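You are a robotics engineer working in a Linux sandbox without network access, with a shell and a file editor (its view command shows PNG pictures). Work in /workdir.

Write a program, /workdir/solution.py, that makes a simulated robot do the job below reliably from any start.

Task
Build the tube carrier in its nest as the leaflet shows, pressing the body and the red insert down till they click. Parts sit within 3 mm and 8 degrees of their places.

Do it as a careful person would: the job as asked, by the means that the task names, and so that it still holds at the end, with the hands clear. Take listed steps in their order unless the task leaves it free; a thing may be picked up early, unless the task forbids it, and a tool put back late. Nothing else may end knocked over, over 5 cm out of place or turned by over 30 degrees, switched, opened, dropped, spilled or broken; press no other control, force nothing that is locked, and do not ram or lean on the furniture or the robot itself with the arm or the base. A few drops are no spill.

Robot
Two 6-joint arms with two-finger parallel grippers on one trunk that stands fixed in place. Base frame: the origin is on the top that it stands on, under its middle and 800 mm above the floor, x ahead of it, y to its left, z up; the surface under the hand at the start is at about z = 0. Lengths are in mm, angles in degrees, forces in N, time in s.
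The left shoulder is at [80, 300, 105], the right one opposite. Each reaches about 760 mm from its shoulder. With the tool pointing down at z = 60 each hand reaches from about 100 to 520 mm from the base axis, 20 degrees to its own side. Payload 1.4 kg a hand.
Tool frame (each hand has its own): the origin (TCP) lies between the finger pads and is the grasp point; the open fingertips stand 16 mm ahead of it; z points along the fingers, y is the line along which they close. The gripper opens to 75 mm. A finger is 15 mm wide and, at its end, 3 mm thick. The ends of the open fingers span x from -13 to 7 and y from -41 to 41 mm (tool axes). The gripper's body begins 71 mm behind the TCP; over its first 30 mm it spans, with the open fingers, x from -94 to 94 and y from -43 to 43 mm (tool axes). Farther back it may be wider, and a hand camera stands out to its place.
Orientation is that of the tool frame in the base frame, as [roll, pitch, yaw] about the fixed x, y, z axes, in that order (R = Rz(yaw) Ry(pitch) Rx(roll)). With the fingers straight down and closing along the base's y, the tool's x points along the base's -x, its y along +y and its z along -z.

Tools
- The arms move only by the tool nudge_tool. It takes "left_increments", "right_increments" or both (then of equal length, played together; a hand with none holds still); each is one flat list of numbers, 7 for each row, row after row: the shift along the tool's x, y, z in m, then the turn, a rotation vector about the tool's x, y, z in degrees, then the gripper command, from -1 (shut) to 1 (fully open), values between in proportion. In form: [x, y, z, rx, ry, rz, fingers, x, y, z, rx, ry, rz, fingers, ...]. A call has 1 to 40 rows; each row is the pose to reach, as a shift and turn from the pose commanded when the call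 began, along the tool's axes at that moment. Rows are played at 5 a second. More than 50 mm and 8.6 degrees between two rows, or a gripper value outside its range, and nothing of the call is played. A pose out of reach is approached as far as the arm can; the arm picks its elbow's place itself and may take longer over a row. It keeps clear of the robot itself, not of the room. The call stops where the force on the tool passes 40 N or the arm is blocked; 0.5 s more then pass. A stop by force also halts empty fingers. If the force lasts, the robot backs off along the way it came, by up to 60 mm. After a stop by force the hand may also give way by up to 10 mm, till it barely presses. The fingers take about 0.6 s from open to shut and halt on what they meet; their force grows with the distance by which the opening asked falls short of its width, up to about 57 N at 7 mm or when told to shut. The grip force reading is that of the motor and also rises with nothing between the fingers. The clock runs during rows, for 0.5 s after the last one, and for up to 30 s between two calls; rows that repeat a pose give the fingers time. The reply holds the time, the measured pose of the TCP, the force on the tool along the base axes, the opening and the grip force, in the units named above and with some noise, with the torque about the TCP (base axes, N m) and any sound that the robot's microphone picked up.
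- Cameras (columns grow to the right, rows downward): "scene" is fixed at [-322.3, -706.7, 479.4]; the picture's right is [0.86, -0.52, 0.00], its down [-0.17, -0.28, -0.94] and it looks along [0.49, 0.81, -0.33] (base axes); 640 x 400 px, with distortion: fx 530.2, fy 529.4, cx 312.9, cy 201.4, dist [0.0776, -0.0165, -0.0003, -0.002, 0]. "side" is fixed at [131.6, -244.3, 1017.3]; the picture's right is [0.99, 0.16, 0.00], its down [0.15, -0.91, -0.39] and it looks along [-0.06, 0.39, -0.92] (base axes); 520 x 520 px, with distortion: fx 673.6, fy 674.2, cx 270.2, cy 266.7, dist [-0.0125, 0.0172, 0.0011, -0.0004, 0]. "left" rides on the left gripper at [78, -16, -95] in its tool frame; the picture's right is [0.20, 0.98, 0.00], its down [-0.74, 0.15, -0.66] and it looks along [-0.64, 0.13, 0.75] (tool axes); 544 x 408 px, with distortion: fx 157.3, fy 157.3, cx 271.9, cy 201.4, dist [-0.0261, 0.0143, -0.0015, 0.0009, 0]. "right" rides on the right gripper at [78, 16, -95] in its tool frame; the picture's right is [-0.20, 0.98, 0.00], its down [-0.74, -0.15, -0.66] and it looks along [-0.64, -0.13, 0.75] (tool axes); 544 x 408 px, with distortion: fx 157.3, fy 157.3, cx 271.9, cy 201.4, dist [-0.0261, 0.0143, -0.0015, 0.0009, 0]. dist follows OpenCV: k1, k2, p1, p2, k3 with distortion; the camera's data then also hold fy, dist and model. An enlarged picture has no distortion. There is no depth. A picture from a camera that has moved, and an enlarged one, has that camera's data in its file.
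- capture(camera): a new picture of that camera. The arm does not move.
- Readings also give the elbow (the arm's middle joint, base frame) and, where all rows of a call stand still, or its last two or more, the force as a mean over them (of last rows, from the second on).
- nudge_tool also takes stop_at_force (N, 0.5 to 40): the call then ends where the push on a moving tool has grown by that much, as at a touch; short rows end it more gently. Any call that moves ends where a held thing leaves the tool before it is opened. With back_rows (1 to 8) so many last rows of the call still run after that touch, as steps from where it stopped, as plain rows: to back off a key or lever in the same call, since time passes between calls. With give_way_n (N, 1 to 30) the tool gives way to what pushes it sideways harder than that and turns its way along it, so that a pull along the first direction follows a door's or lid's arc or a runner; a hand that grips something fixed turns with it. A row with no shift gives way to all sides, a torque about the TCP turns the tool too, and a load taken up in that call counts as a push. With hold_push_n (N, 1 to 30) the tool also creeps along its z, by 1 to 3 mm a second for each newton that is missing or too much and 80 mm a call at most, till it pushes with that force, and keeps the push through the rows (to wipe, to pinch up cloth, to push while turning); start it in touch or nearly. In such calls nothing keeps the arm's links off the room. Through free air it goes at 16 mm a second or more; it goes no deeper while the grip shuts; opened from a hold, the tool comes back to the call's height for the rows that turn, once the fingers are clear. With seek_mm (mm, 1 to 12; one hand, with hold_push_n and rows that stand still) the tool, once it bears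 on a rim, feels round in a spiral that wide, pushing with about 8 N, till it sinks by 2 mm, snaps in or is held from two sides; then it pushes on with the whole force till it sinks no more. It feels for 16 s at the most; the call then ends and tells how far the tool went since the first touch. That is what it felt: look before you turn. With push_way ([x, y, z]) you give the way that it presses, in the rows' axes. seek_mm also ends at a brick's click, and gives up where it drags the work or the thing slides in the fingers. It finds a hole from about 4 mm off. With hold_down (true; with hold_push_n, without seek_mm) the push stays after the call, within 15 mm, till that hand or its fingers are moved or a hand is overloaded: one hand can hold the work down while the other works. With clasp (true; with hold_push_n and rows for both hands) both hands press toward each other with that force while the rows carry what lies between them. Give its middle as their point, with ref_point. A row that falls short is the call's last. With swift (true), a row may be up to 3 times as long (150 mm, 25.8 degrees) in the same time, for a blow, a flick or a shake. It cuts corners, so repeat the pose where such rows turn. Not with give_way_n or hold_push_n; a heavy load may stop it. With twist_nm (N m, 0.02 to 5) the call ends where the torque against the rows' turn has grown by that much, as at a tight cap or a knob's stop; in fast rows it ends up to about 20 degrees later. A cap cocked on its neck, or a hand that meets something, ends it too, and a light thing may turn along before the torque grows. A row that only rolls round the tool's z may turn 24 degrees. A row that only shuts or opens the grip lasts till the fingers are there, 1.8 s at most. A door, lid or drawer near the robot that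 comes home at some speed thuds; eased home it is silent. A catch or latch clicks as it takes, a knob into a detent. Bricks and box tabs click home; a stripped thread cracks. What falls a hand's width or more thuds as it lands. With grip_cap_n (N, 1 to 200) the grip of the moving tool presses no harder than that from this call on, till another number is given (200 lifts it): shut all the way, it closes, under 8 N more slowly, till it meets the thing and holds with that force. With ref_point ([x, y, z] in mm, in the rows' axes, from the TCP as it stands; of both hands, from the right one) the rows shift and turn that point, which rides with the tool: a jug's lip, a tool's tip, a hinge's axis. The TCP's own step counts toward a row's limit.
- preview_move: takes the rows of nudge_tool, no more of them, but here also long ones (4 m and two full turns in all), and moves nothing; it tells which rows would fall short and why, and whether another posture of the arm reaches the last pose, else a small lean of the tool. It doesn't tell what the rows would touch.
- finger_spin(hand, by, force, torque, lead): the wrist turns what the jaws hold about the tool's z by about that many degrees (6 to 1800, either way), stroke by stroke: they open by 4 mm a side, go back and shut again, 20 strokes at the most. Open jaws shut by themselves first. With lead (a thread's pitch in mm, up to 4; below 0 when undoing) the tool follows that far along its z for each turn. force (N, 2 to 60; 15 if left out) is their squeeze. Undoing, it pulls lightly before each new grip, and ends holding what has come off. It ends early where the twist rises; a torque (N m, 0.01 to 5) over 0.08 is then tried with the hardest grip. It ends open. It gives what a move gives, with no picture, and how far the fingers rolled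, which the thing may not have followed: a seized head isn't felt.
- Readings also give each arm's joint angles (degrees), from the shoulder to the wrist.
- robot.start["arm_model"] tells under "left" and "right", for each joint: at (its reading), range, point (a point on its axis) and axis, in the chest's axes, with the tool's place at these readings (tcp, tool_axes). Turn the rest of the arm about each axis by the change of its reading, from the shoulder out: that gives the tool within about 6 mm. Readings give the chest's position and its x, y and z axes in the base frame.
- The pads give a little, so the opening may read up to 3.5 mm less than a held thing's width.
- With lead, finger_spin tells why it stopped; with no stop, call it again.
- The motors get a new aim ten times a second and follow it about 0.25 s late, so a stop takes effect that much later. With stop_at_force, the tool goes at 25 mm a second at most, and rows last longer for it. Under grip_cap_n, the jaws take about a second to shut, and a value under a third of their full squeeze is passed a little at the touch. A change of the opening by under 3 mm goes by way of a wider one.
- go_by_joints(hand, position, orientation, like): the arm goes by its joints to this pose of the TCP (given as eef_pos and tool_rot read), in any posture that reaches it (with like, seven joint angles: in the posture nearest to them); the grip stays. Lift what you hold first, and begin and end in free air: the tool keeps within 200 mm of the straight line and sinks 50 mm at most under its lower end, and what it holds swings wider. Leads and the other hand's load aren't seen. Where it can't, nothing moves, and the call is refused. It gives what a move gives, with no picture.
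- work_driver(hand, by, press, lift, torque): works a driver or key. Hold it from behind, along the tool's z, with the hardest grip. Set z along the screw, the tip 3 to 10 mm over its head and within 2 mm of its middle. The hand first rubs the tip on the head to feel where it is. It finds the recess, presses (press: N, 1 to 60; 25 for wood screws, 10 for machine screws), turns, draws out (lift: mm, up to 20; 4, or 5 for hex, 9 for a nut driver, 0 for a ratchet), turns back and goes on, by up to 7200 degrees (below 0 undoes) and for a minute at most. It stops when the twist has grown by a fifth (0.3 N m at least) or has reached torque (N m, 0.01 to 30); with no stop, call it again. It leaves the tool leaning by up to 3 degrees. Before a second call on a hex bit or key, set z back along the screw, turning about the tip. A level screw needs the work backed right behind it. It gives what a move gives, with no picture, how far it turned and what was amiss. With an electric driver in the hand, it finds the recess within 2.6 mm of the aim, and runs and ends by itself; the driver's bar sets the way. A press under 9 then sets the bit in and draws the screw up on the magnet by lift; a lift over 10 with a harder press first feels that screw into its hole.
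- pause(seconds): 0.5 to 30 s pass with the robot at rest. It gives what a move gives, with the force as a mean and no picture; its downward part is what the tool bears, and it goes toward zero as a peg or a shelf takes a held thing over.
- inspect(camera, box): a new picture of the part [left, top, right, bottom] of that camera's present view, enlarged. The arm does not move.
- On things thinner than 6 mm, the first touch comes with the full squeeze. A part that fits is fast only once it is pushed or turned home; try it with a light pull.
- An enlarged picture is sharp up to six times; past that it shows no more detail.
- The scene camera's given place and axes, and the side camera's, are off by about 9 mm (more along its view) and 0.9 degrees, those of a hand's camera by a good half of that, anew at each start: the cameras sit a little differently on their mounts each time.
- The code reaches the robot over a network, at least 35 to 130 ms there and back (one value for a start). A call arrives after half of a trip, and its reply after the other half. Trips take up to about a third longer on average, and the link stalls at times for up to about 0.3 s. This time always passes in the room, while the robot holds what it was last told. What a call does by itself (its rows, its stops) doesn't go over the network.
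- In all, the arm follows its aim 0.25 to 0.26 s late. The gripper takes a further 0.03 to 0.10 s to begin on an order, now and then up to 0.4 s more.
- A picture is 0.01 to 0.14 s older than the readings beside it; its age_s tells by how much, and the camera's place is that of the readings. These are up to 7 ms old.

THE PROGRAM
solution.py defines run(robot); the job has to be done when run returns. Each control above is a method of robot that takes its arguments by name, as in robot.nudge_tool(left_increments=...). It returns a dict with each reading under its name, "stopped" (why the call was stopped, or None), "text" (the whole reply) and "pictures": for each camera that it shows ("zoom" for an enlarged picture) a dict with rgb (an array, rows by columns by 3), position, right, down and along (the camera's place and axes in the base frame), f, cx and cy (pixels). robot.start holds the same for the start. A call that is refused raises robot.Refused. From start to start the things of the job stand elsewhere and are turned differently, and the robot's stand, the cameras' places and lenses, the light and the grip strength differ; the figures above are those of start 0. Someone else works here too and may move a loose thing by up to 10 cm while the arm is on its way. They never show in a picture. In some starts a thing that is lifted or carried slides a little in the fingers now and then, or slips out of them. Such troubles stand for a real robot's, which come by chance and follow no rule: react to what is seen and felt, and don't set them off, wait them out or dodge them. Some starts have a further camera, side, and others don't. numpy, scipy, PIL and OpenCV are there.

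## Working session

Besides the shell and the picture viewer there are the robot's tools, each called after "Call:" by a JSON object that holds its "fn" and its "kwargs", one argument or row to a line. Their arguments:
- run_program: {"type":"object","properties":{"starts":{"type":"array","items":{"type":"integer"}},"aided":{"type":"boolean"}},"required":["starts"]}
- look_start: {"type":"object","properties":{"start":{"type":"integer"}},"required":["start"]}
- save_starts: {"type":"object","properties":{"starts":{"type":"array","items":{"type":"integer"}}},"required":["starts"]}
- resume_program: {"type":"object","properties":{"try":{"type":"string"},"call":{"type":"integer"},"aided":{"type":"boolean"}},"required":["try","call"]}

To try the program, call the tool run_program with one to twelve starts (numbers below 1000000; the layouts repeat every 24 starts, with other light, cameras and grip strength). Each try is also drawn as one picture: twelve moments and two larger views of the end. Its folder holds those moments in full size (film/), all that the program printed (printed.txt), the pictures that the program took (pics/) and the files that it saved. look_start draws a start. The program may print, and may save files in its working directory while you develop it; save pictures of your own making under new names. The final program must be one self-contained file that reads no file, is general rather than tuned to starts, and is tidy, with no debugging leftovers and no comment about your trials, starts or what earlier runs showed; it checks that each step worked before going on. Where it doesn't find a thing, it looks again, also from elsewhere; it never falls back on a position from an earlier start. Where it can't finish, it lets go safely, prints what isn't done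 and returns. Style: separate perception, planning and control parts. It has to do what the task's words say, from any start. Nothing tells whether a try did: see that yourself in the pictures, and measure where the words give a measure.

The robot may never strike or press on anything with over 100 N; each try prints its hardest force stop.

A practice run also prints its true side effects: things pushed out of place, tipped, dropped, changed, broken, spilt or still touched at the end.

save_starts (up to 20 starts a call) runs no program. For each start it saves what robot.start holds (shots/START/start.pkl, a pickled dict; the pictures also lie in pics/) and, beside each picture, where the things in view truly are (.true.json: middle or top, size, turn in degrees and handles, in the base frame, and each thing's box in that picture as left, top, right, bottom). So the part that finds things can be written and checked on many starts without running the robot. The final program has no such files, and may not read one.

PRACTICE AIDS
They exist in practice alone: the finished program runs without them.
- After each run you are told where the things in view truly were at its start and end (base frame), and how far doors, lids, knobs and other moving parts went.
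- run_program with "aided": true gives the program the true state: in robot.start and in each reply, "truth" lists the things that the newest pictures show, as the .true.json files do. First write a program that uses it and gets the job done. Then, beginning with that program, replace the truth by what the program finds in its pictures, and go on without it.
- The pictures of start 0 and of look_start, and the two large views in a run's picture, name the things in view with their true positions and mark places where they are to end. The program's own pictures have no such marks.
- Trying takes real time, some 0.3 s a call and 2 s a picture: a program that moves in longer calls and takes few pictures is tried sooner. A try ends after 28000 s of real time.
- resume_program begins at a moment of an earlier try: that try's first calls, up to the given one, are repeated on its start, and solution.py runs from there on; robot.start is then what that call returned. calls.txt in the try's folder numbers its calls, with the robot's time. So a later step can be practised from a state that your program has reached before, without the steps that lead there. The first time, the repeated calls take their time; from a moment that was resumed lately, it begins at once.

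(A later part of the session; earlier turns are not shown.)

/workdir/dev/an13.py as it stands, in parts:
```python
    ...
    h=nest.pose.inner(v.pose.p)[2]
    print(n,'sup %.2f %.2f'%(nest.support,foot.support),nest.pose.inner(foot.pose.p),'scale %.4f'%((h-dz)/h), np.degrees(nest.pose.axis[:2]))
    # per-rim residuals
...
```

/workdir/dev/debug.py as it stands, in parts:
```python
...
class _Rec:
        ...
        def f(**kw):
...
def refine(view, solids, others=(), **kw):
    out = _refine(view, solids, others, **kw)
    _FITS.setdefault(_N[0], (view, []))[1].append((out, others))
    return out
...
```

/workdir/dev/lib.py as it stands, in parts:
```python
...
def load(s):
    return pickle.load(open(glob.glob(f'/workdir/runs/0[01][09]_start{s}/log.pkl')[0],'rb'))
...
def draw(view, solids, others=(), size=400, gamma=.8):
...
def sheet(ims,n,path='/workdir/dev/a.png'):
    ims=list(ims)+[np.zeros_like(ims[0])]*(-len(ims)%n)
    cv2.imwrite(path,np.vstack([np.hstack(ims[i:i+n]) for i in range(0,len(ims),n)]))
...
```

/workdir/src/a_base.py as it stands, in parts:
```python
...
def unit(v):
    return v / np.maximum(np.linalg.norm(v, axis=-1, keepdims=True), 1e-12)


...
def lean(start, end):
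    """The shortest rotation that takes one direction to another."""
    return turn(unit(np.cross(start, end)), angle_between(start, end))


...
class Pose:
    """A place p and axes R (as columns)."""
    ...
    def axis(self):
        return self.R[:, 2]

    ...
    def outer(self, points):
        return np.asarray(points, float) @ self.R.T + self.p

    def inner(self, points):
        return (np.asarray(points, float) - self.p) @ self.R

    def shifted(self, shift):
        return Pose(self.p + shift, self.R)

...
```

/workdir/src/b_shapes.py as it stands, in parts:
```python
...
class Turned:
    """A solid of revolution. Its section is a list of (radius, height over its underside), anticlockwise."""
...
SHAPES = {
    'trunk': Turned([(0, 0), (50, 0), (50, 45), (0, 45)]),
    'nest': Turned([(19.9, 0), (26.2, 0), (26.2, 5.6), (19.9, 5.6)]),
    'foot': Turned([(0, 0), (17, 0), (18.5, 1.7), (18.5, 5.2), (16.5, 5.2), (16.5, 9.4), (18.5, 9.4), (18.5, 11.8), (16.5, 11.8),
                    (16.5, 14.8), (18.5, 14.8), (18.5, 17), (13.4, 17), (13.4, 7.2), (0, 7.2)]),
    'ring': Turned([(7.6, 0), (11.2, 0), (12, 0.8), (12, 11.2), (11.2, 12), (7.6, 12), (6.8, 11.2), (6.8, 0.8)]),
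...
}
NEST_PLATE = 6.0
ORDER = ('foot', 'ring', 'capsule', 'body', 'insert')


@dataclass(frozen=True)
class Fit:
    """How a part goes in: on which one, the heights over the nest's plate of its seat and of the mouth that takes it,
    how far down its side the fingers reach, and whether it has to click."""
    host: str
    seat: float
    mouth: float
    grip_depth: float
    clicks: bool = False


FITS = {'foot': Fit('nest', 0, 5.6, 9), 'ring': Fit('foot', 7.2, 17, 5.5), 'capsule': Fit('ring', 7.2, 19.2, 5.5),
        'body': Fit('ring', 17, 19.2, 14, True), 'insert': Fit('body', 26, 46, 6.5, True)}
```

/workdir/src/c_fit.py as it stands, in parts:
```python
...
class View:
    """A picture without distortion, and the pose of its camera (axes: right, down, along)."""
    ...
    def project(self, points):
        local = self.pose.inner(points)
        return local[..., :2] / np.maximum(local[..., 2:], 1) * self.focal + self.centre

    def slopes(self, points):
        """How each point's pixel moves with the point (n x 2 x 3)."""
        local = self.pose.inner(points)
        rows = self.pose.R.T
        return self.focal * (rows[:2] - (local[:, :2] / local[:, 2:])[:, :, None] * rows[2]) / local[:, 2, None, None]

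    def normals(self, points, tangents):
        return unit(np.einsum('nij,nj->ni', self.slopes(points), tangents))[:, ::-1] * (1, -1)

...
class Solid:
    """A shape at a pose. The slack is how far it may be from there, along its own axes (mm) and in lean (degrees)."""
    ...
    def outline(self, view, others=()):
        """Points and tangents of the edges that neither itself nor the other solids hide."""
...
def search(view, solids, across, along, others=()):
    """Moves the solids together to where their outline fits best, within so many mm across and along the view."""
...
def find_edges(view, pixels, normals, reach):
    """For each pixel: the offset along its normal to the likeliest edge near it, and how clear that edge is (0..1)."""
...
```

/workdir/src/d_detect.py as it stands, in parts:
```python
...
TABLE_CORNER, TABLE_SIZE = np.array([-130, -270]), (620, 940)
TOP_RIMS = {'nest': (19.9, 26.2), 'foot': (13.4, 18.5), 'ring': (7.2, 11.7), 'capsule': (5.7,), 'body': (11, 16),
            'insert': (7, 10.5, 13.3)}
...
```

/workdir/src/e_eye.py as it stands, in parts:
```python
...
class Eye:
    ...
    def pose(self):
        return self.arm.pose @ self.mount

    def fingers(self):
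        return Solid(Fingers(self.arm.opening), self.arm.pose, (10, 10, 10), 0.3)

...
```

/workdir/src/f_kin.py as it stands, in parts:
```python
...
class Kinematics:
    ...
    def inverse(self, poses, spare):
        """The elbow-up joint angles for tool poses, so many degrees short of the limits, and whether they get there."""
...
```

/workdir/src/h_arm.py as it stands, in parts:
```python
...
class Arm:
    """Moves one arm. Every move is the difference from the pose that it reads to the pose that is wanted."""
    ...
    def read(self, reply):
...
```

View /workdir/runs/014_start3/film.png

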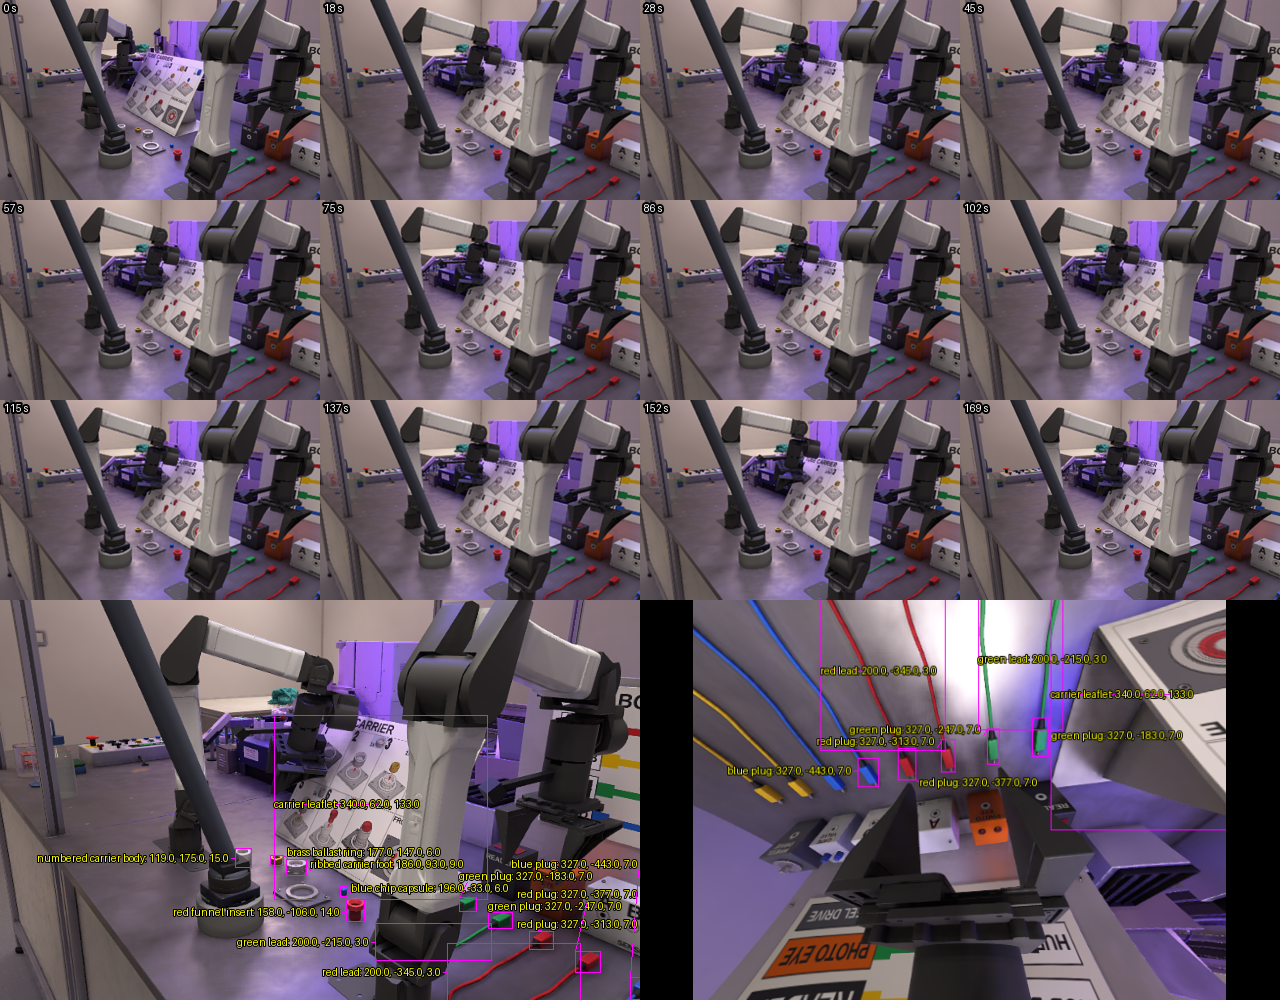

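```bash
cd /workdir && grep -c "'stopped'" runs/014_start*/printed.txt
python - <<'E'
import re
p='/workdir/src/b_shapes.py'; s=open(p).read()
s=s.replace("'nest': Turned([(19.9, 0), (26.2, 0), (26.2, 5.6), (19.9, 5.6)]),","'nest': Turned([(20.15, 0), (26.55, 0), (26.55, 5.6), (20.15, 6)]),")
a=s.index("@dataclass(frozen=True)\nclass Fit")
s=s[:a]+'''@dataclass(frozen=True)
class Fit:
    """How a part goes in. Heights count from the nest's plate."""
    host: str           # what it goes into or onto
    seat: float         # the height of its underside at the end
    mouth: float        # the height at which its underside has to be in line
    rim: float          # the height at which the fingertips would meet the host
    play: float         # how far it can sit off the host's axis
    grip_depth: float   # how far down its side the fingers reach
    clicks: bool = False


FITS = {'foot': Fit('nest', 0, 6, 6, 1.7, 8.5),
        'ring': Fit('foot', 9, 17, 17, 1.4, 6),
        'capsule': Fit('ring', 9, 21, 21, 0.8, 6),
        'body': Fit('foot', 17, 21, 17, 0.3, 14, clicks=True),
        'insert': Fit('body', 26, 46, 46, 0.3, 5, clicks=True)}


'''
open(p,'w').write(s)
p='/workdir/src/d_detect.py'; s=open(p).read()
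s=s.replace("'nest': (19.9, 26.2)","'nest': (20.15, 26.55)")
open(p,'w').write(s)
E
cat > dev/an14.py <<'E'
exec(open('dev/lib.py').read())
L=pickle.load(open('runs/011_start14/log.pkl','rb'))
st=L[0][2]
class R_: start=st
arm=Arm(R_,'left')
def shot(n):
    for k in range(n,-1,-1):
        if L[k][0] in('nudge_tool','start'): arm.read(L[k][2]); break
    return View(L[n][2]['pictures']['zoom'],arm.eye.pose)
v=shot(3); f=refine(v,search(v,[arm.eye.fingers()],18,18))[0]; arm.eye.mount=f.pose.inverse()@v.pose
def rims(v,S,fg,reg=.3):
    for s in S:
        P,T=s.outline(v,[o for o in S+fg if o is not s]); q=s.pose.inner(P)
        if len(P)==0: continue
        N=v.normals(P,T); off,cl=find_edges(v,v.project(P),N,4)
        J=np.einsum('ni,nij->nj',N,v.slopes(P)); out=[]
        for r,z in s.shape.section:
            m=(abs(np.hypot(q[:,0],q[:,1])-r)<.01)&(abs(q[:,2]-z)<.01)&(cl>.3)
            if m.sum()>12:
                A=np.c_[(J[m]*(unit(q[m]*(1,1,0))@s.pose.R.T)).sum(1),J[m]@s.pose.axis]
                x=np.linalg.lstsq(np.r_[A,np.eye(2)*reg],np.r_[off[m],0,0],rcond=None)[0]
                out.append('(%.1f,%.1f)%+.2f%+.2f'%(r,z,*x))
        print('    ',' '.join(out))
ims=[]
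for n,p,names in ((62,(183.07,99.3,11.68),'foot'),(108,(183.17,98.96,11.66),'foot ring'),(129,(185.4,99.4,12.2),'foot ring'),(167,(184.8,99.27,11.9),'foot ring capsule'),(217,(184.02,97.76,10),'foot body'),(288,(184.5,99.2,10),'foot body insert')):
    v=shot(n); fg=[arm.eye.fingers()]
    N=Pose(np.array(p)+(.6,-.5,-2),lean(Z,unit(np.array([-.012,.01,1]))))
    S=[Solid(SHAPES['nest'],N,(5,5,5),2)]+[Solid(SHAPES[k],N@Pose((0,0,FITS[k].seat)),(1,1,.05 if k=='foot' else 3),.05) for k in names.split()]
    t=time.time(); S=search(v,S,3,3,fg); t1=time.time(); S=refine(v,S,fg); t2=time.time(); S=refine(v,S,fg)
    print(n,'%.2f %.2f'%(t1-t,t2-t1),[(S[0].pose.inner(s.pose.p),round(s.support,2)) for s in S]); rims(v,S[1:],S[:1]+fg)
    ims.append(draw(v,S,fg,520))
sheet(ims,3)
E
python dev/an14.py
```

```text
runs/014_start1/printed.txt:0
runs/014_start14/printed.txt:0
runs/014_start15/printed.txt:0
runs/014_start18/printed.txt:0
runs/014_start21/printed.txt:0
runs/014_start3/printed.txt:1
62 0.12 0.17 [(array([0., 0., 0.]), 0.91), (array([ 0.19,  0.2 , -0.01]), 0.8)]
     (18.5,1.7)-0.04+0.11 (18.5,5.2)-0.15-0.24 (18.5,9.4)+0.08+0.24 (18.5,11.8)+0.15+0.65 (18.5,14.8)-0.10-0.18 (18.5,17.0)-0.00-0.05 (13.4,17.0)+0.07-0.01 (13.4,7.2)-0.32+0.75
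108 0.15 0.25 [(array([0., 0., 0.]), 0.87), (array([ 0.44, -0.29, -0.01]), 0.91), (array([ 0.37, -0.22,  9.45]), 0.46)]
     (18.5,1.7)-0.15-0.14 (18.5,5.2)-0.17-0.25 (18.5,9.4)+0.06+0.22 (18.5,11.8)+0.10+0.56 (18.5,14.8)-0.12-0.19 (18.5,17.0)-0.00-0.01 (13.4,17.0)+0.09+0.02
     (12.0,11.2)-0.05+0.03 (11.2,12.0)+0.07+0.02 (7.6,12.0)-0.20+0.75 (6.8,11.2)+0.13+0.60 (6.8,0.8)-0.13+0.09
129 0.17 0.23 [(array([0., 0., 0.]), 0.76), (array([ 0.09, -0.14,  0.01]), 0.68), (array([ 0.63, -0.76,  7.98]), 0.64)]
     (18.5,1.7)-0.25-0.73 (18.5,5.2)-0.12-0.50 (18.5,9.4)-0.20-1.12 (18.5,11.8)+0.13+0.06 (18.5,14.8)+0.08+1.05 (18.5,17.0)+0.18-0.48 (13.4,17.0)+0.14-0.38
     (12.0,0.8)-0.14-0.46 (12.0,11.2)-0.02+0.04 (11.2,12.0)+0.12+0.47 (7.6,12.0)-0.03+0.05 (6.8,11.2)+0.02-0.58 (6.8,0.8)-0.02-0.20
167 0.16 0.30 [(array([0., 0., 0.]), 0.86), (array([ 0.46, -0.29, -0.01]), 0.91), (array([-0.28,  0.16, 10.09]), 0.31), (array([-0.39,  0.12, 10.1 ]), 0.44)]
     (18.5,1.7)-0.24-0.48 (18.5,5.2)-0.16-0.25 (18.5,9.4)+0.10+0.26 (18.5,11.8)+0.11+0.54 (18.5,14.8)-0.13-0.17 (18.5,17.0)-0.00-0.02 (13.4,17.0)+0.08+0.02
     (12.0,11.2)-0.04+0.39 (11.2,12.0)+0.22+0.39 (7.6,12.0)-0.28+1.12 (6.8,11.2)-0.18+0.60
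     (6.0,11.1)+0.03+0.04 (5.1,12.0)+0.19+0.48
217 0.12 0.21 [(array([0., 0., 0.]), 0.59), (array([-0.5 ,  0.34, -0.  ]), 0.81), (array([ 0.31, -0.52, 15.57]), 0.88)]
     (18.5,1.7)-0.10-0.72 (18.5,5.2)-0.12-0.21 (18.5,9.4)+0.02+0.08 (18.5,11.8)+0.15+0.47 (18.5,14.8)-0.02-0.02 (18.5,17.0)+0.01-0.07
     (16.5,27.5)-0.04-0.14 (15.0,29.0)-0.02+0.01 (11.0,29.0)+0.03+0.03 (11.0,6.5)-0.52+0.73
288 0.16 0.26 [(array([0., 0., 0.]), 0.88), (array([-0.6,  0.5, -0. ]), 0.82), (array([ 0.64, -0.71, 14.61]), 0.89), (array([-0.69,  0.4 , 26.97]), 0.36)]
     (18.5,1.7)-0.00-0.17 (18.5,5.2)-0.18-0.66 (18.5,9.4)-0.13-0.39 (18.5,11.8)+0.15+0.60 (18.5,14.8)+0.02-0.04 (18.5,17.0)+0.05+0.05
     (16.5,27.5)-0.03-0.16 (15.0,29.0)-0.05-0.06
     (13.5,20.0)-0.41-0.91 (13.5,27.4)-0.32+0.45 (12.9,28.0)+0.12-0.05 (10.5,28.0)-0.28+0.66 (7.0,23.0)+0.01+0.39
```

View /workdir/dev/a.png

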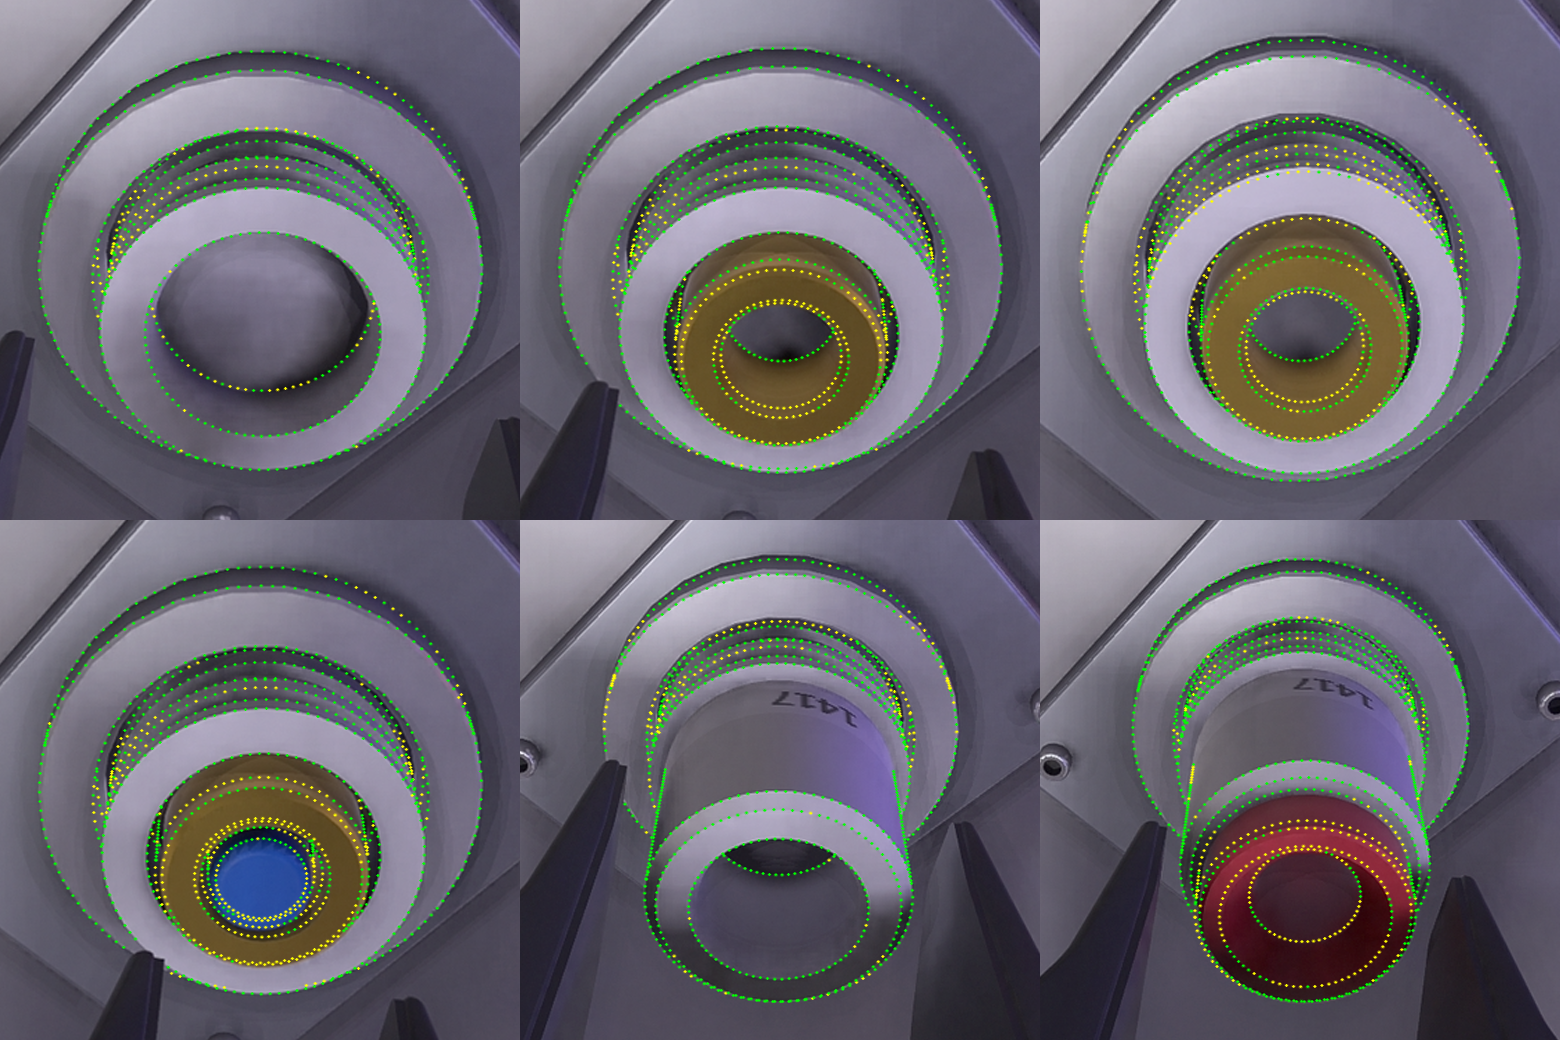

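```bash
cd /workdir && cat > dev/an15.py <<'E'
exec(open('dev/an14.py').read().split("ims=[]")[0])
from scipy.optimize import minimize
def base(n,p,extra=()):
    v=shot(n); fg=[arm.eye.fingers()]
    N=Pose(np.array(p)+(.6,-.5,-2),lean(Z,unit(np.array([-.012,.01,1]))))
    occ=fg+[Solid(Turned(SHAPES[k].section*(1.05,1)),N@Pose((0,0,FITS[k].seat))) for k in extra]
    S=[Solid(SHAPES['nest'],N,(5,5,5),2),Solid(SHAPES['foot'],N,(1,1,.05),.05)]
    best=None
    for d in (-3,-1.5,0,1.5,3):
        T=[replace(s,pose=s.pose.shifted(d*unit(N.p-v.pose.p))) for s in S]
        T=refine(v,refine(v,search(v,T,3,0,occ),occ),occ)
        if best is None or T[0].support+T[1].support>best[0].support+best[1].support: best=T
    return v,fg,best
def response(v,pose,name,occ,rs,zs):
    g=cv2.GaussianBlur(np.log(v.rgb+20),(0,0),.8); gx,gy=cv2.Sobel(g,cv2.CV_32F,1,0)/8,cv2.Sobel(g,cv2.CV_32F,0,1)/8
    a=np.radians(np.arange(0,360,4)); rad=np.c_[np.cos(a),np.sin(a),0*a]
    r,z=np.meshgrid(rs,zs); P=pose.outer(r[...,None,None]*rad+z[...,None,None]*Z).reshape(-1,3); T=np.tile(np.cross(Z,rad)@pose.R.T,(r.size,1))
    uv=v.project(P).astype('float32').reshape(r.size,-1,2); N=v.normals(P,T).reshape(r.size,-1,2)
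    G=[cv2.remap(x,uv[...,0],uv[...,1],cv2.INTER_CUBIC) for x in (gx,gy)]
    e=np.linalg.norm(G[0]*N[...,:1]+G[1]*N[...,1:],axis=-1)
    return np.sqrt(e).mean(1).reshape(r.shape)
def peaks(m,rs,zs,k=6):
    i,j=np.nonzero((m==maximum_filter(m,5)))
    o=np.argsort(-m[i,j])[:k]
    return ' '.join('(%.2f,%.2f):%.3f'%(rs[j[t]],zs[i[t]],m[i[t],j[t]]) for t in o)
for n,p,name,ex in ((62,(183.07,99.3,11.68),'foot',()),(86,(185.33,99.47,12.05),'foot',()),(217,(184.02,97.76,10),'body',('body',)),(242,(184.05,98.9,12),'body',('body',)),(244,(184.05,99.9,12),'body',('body',)),(288,(184.5,99.2,10),'insert',('body','insert')),(285,(184.3,98.9,10),'insert',('body','insert'))):
    v,fg,S=base(n,p,ex); pose=S[1].pose@Pose(FITS[name].seat*Z)
    print(n,name,'sup %.2f %.2f'%(S[0].support,S[1].support),np.degrees(pose.axis[:2]))
    H=SHAPES[name].height; rs=np.arange(6,19.5,.05); zs=np.arange(H-4,H+3,.1)
    print('   top',peaks(response(v,pose,name,fg,rs,zs),rs,zs))
    if name!='insert':
        rs=np.arange(8,15,.05); zs=np.arange(3,12,.1)
        print('   floor',peaks(response(v,pose,name,fg,rs,zs),rs,zs,3))
E
python dev/an15.py
```

```text
62 foot sup 0.91 0.80 [-0.38  0.3 ]
   top (18.50,17.00):0.561 (13.45,17.00):0.467 (12.25,14.20):0.368 (12.40,14.70):0.366 (18.90,16.10):0.359 (19.35,15.60):0.317
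   floor (10.90,11.60):0.303 (10.55,10.70):0.291 (13.85,6.80):0.273
86 foot sup 0.88 0.88 [-0.62  0.43]
   top (18.50,17.00):0.620 (13.45,17.10):0.472 (12.30,13.50):0.389 (19.20,19.50):0.351 (9.30,16.00):0.259 (9.85,14.80):0.251
   floor (11.60,11.20):0.329 (12.05,11.90):0.310 (12.30,11.90):0.309
217 body sup 0.91 0.79 [-0.49  0.48]
   top (10.80,29.00):0.555 (16.10,27.30):0.511 (14.65,28.90):0.383 (12.30,31.40):0.328 (8.55,25.50):0.276 (11.95,30.90):0.271
   floor (8.70,9.80):0.200 (8.90,9.50):0.200 (9.05,9.30):0.199
242 body sup 0.87 0.80 [-0.85  0.55]
   top (16.15,27.70):0.478 (10.75,29.40):0.436 (9.85,27.20):0.341 (15.05,30.60):0.231 (17.35,31.20):0.222 (14.65,29.40):0.217
   floor (9.75,10.60):0.261 (9.25,9.40):0.257 (8.00,6.00):0.218
244 body sup 0.88 0.70 [-0.89  0.18]
   top (16.20,27.70):0.430 (10.85,29.60):0.398 (9.50,26.20):0.330 (17.45,31.30):0.255 (15.15,30.60):0.243 (14.65,29.20):0.190
   floor (9.25,9.40):0.302 (9.75,10.60):0.291 (8.10,11.90):0.231
288 insert sup 0.88 0.81 [-0.77  0.78]
   top (13.10,28.90):0.552 (12.55,29.60):0.471 (6.95,24.60):0.389 (10.20,29.70):0.377 (15.30,25.90):0.319 (14.40,24.20):0.296
285 insert sup 0.88 0.80 [-0.96  0.79]
   top (13.35,26.80):0.463 (11.40,29.20):0.347 (15.65,24.00):0.344 (14.65,25.00):0.326 (10.20,27.70):0.291 (10.00,30.80):0.290
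```

```bash
cd /workdir && grep "grip_cap" runs/011_start14/printed.txt | sed 's/.*op\([0-9.]*\).*/\1/' | tr '\n' ' '; cat > dev/an16.py <<'E'
exec(open('dev/an15.py').read().split("for n,p,name,ex in")[0])
for n,p,name in ((108,(183.17,98.96,11.66),'ring'),(129,(185.4,99.4,12.2),'ring'),(132,(184.1,98.7,11.3),'ring'),(167,(184.8,99.27,11.9),'ring'),(167,(184.8,99.27,11.9),'capsule'),(188,(183.3,98.5,11.6),'capsule')):
    v,fg,S=base(n,p,('ring',)); pose=S[1].pose@Pose(FITS[name].seat*Z)
    print(n,name,'sup %.2f %.2f'%(S[0].support,S[1].support))
    rs=np.arange(4.5,12.6,.1) if name=='ring' else np.arange(4.5,6.5,.1); zs=np.array([12.])
    out=[]
    d=np.arange(-1.6,1.7,.1)
    M=np.array([[response(v,pose@Pose((x,y,0)),name,fg,rs,zs)[0] for y in d] for x in d])
    i,j,k=np.nonzero(M==maximum_filter(M,5)); o=np.argsort(-M[i,j,k])[:7]
    ray=pose.R.T@unit(pose.p+12*Z-v.pose.p); print('  ray/z',ray[:2]/ray[2])
    print('  ',' '.join('r%.1f(%.1f,%.1f):%.3f'%(rs[k[t]],d[i[t]],d[j[t]],M[i[t],j[t],k[t]]) for t in o))
E
python dev/an16.py; python - <<'E'
import cv2, numpy as np, pickle
L=pickle.load(open('runs/011_start14/log.pkl','rb'))
ims=[]
for n,c,h in ((78,(272,205),130),(83,(272,205),150),(121,(272,205),80),(126,(272,205),90),(233,(272,205),170),(239,(272,205),170)):
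    im=L[n][2]['pictures']['zoom']['rgb'][:,:,::-1]
    im=im[max(c[1]-h,0):c[1]+h,c[0]-h:c[0]+h]
    ims.append(cv2.resize((255*(im/255)**.6).astype('uint8'),(480,480),interpolation=cv2.INTER_CUBIC))
cv2.imwrite('dev/a.png',np.vstack([np.hstack(ims[:3]),np.hstack(ims[3:6])]))
E
```

```text
36.1 23.0 10.4 31.8 26.0 108 ring sup 0.86 0.92
  ray/z [-0.41  0.44]
   r11.7(0.0,0.0):0.538 r11.0(0.5,-0.5):0.489 r12.5(-0.6,0.8):0.435 r7.5(0.4,-0.4):0.333 r6.9(-0.1,-0.1):0.292 r9.7(1.6,1.5):0.273 r6.3(-0.5,0.5):0.270
129 ring sup 0.89 0.92
  ray/z [-0.34  0.32]
   r11.8(0.2,-0.2):0.540 r12.5(-0.3,0.8):0.454 r12.5(-0.7,1.6):0.419 r12.5(-1.6,1.6):0.328 r7.5(0.5,-0.5):0.314 r5.4(-1.3,1.1):0.304 r7.0(0.0,0.0):0.285
132 ring sup 0.91 0.87
  ray/z [-0.43  0.44]
   r11.7(0.1,-0.1):0.443 r12.5(-0.7,0.7):0.348 r12.4(-1.5,0.8):0.345 r12.5(-1.2,0.8):0.344 r12.5(-0.7,1.2):0.343 r11.1(0.6,-0.6):0.339 r11.9(1.0,-1.3):0.302
167 ring sup 0.88 0.91
  ray/z [-0.42  0.44]
   r5.9(0.1,-0.8):0.542 r11.7(0.1,0.0):0.528 r7.4(0.5,-0.4):0.515 r6.6(-0.4,-0.1):0.507 r12.5(-0.7,0.7):0.440 r11.0(0.5,-0.5):0.431 r6.1(1.5,-1.4):0.374
167 capsule sup 0.88 0.91
  ray/z [-0.42  0.44]
   r5.9(0.1,-0.8):0.542 r6.4(-0.6,-0.7):0.495 r6.4(-0.4,0.1):0.471 r6.1(1.5,-1.4):0.374 r6.4(1.6,-0.5):0.368 r5.0(-1.2,1.5):0.352
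188 capsule sup 0.78 0.60
  ray/z [-0.38  0.39]
   r6.2(1.1,1.6):0.148 r5.9(0.0,1.5):0.144 r4.5(-0.8,1.6):0.143 r6.4(1.6,-1.6):0.142 r4.9(-0.2,1.6):0.140 r5.6(0.5,1.3):0.136 r4.5(-1.6,1.6):0.132
```

View /workdir/dev/a.png

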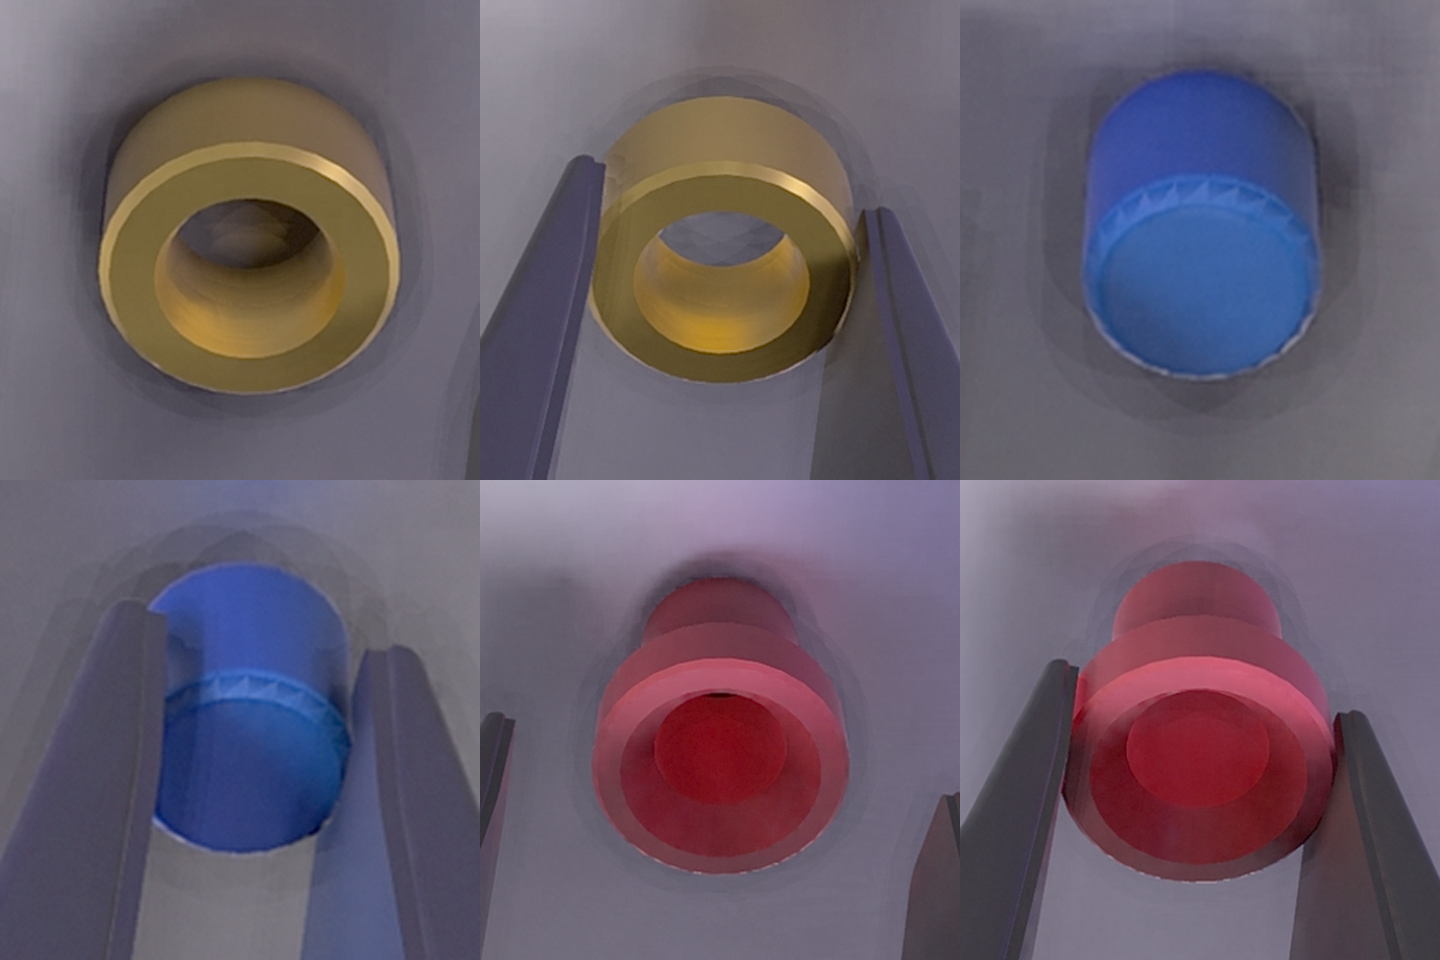

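```bash
cd /workdir && python - <<'E'
p='/workdir/src/b_shapes.py'; s=open(p).read()
a=s.index("    'foot': Turned(["); b=s.index("}\nNEST_PLATE")
s=s[:a]+'''    'foot': Turned([(0, 0), (17, 0), (18.45, 1.6), (18.45, 5), (16.5, 5), (16.5, 9.5), (18.5, 9.5), (18.5, 12.2),
                    (16.5, 12.2), (16.5, 14.7), (18.5, 14.7), (18.5, 17), (13.45, 17), (13.2, 7.7), (0, 7.7)]),
    'ring': Turned([(7.5, 0), (11, 0), (11.85, 1), (11.85, 11), (11, 12), (7.5, 12), (6.85, 11), (6.85, 1)]),
    'capsule': Turned([(0, 0), (5.05, 0), (5.9, 0.9), (5.9, 11.1), (5.05, 12), (0, 12)]),
    'body': Turned([(0, 0), (16.2, 0), (16.2, 27.5), (14.65, 29), (10.8, 29), (10.4, 7.5), (0, 7.5)]),
    'insert': Turned([(6.9, 0), (8.2, 0), (9.2, 1), (9.2, 20), (13.2, 20), (13.2, 27.4), (12.6, 28), (10.25, 28),
                      (6.9, 23)]),
'''+s[b:]
open(p,'w').write(s)
E
cat > dev/an17.py <<'E'
exec(open('dev/an15.py').read().split("for n,p,name,ex in")[0])
def full(v,p,names):
    fg=[arm.eye.fingers()]
    N=Pose(np.array(p),lean(Z,unit(np.array([-.012,.01,1]))))
    S=[Solid(SHAPES['nest'],N,(5,5,5),2)]+[Solid(SHAPES[k],N@Pose((0,0,FITS[k].seat)),(1,1,.05) if k=='foot' else (.1,.1,.05),.05) for k in names]
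    best=None
    for d in (-3,-1.5,0,1.5,3):
        T=[replace(s,pose=s.pose.shifted(d*unit(N.p-v.pose.p))) for s in S]
        T=refine(v,refine(v,search(v,T,4,0,fg),fg),fg)
        if best is None or sum(s.support for s in T)>sum(s.support for s in best): best=T
    return best
ims=[]
for n,names in ((285,('foot','body','insert')),(217,('foot','body')),(214,('foot','body')),(242,('foot','body'))):
    v=shot(n); S=full(v,(184.9,98.4,9),names)
    print(n,[round(s.support,2) for s in S],'body top in tool',arm.pose.inner(S[2].pose.outer(29*Z)), S[0].pose.p)
    ims.append(draw(v,S,[arm.eye.fingers()],400))
# held parts
for n,name,p in ((239,'insert',(.43,.04,36.16)),(276,'insert',(.43,.04,36.16)),(182,'body',(1,.1,29.7)),(205,'body',(1,.1,29.7)),(83,'ring',(.25,.15,21.4)),(88,'ring',(.25,.15,21.4)),(105,'ring',(.25,.15,21.4)),(126,'capsule',(.5,-.3,22.8)),(137,'capsule',(.5,-.3,22.8)),(152,'capsule',(.5,-.3,22.8)),(162,'capsule',(.5,-.3,22.8)),(33,'foot',(-.4,0,22.6))):
    v=shot(n); fg=[arm.eye.fingers()]; s=Solid(SHAPES[name],arm.pose@Pose(p,np.diag([-1.,1,-1])),(3,3,3),2); out=[]
    for d in (-6,-4,-2,0,2):
        t=refine(v,search(v,[replace(s,pose=s.pose.shifted(d*unit(s.pose.p-v.pose.p)))],2,0,fg),fg)[0]; out.append(t)
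    print(n,name,' '.join('%s %.2f'%(arm.pose.inner(t.pose.p),t.support) for t in out))
    ims.append(draw(v,[max(out,key=lambda t:t.support)],fg,400))
sheet(ims,4)
E
python dev/an17.py
```

```text
285 [0.84, 0.78, 0.93, 0.69] body top in tool [ 1.85 -0.12 14.15] [185.2   97.99   8.34]
217 [0.91, 0.81, 0.87] body top in tool [ 0.66 -0.62 -2.06] [184.14  98.45   9.2 ]
214 [0.89, 0.8, 0.87] body top in tool [ 2.39 -0.15 -1.84] [184.29  97.33   7.83]
242 [0.87, 0.81, 0.72] body top in tool [ 3.04  0.43 51.  ] [184.71  98.24   9.8 ]
239 insert [ 1.67 -0.22 34.06] 0.70 [ 1.65 -0.22 34.08] 0.70 [ 1.64 -0.22 34.1 ] 0.71 [ 1.63 -0.22 34.12] 0.71 [ 1.61 -0.22 34.15] 0.70
276 insert [ 2.28 -0.31 33.76] 0.62 [ 2.26 -0.27 33.79] 0.62 [ 2.17 -0.32 33.86] 0.61 [ 1.95 -0.3  34.01] 0.60 [ 1.84 -0.26 34.1 ] 0.59
182 body [ 3.06 -0.41 27.4 ] 0.70 [ 2.17 -0.09 28.03] 0.86 [ 2.15 -0.09 28.04] 0.86 [ 2.15 -0.09 28.05] 0.86 [ 2.01 -0.06 28.4 ] 0.75
205 body [ 3.16 -0.04 27.37] 0.70 [ 2.24 -0.11 28.01] 0.86 [ 2.13 -0.04 28.08] 0.85 [ 2.12 -0.04 28.09] 0.85 [ 2.11 -0.04 28.1 ] 0.86
83 ring [ 1.42 -0.11 19.72] 0.73 [ 1.4  -0.11 19.75] 0.74 [ 1.39 -0.11 19.77] 0.74 [ 1.37 -0.1  19.79] 0.74 [ 1.36 -0.1  19.82] 0.74
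88 ring [ 1.34 -0.13 19.79] 0.74 [ 1.32 -0.13 19.82] 0.74 [ 1.29 -0.12 19.86] 0.74 [ 1.27 -0.12 19.89] 0.75 [ 1.25 -0.11 19.93] 0.75
105 ring [ 3.33 -0.2  17.48] 0.55 [ 1.57 -0.04 19.52] 0.70 [ 1.27 -0.12 19.83] 0.71 [ 1.23 -0.13 19.87] 0.70 [ 1.2  -0.12 19.91] 0.70
126 capsule [ 3.17 -0.68 18.29] 0.70 [ 1.88 -0.41 20.52] 0.68 [ 1.66 -0.38 20.9 ] 0.68 [ 1.15 -0.26 21.78] 0.67 [ 0.84 -0.18 22.42] 0.69
137 capsule [ 2.95 -0.4  18.38] 0.57 [ 2.13 -0.19 19.82] 0.62 [ 1.24  0.1  21.54] 0.70 [ 0.8   0.17 22.19] 0.72 [ 0.21  0.24 23.16] 0.67
152 capsule [ 2.97 -0.31 18.38] 0.61 [ 1.91 -0.14 20.12] 0.65 [ 1.29  0.02 21.2 ] 0.70 [ 0.77  0.14 22.13] 0.71 [ 0.11  0.28 23.26] 0.68
162 capsule [ 2.97 -0.37 18.36] 0.60 [ 2.11 -0.16 19.86] 0.63 [ 1.35  0.03 21.18] 0.65 [ 0.66  0.21 22.4 ] 0.67 [ 0.22  0.3  23.16] 0.69
33 foot [ 3.38 -0.81 18.62] 0.29 [ 1.94 -0.62 20.15] 0.30 [-0.33 -0.08 22.53] 0.66 [-0.37 -0.08 22.56] 0.66 [-0.42 -0.07 22.61] 0.66
```

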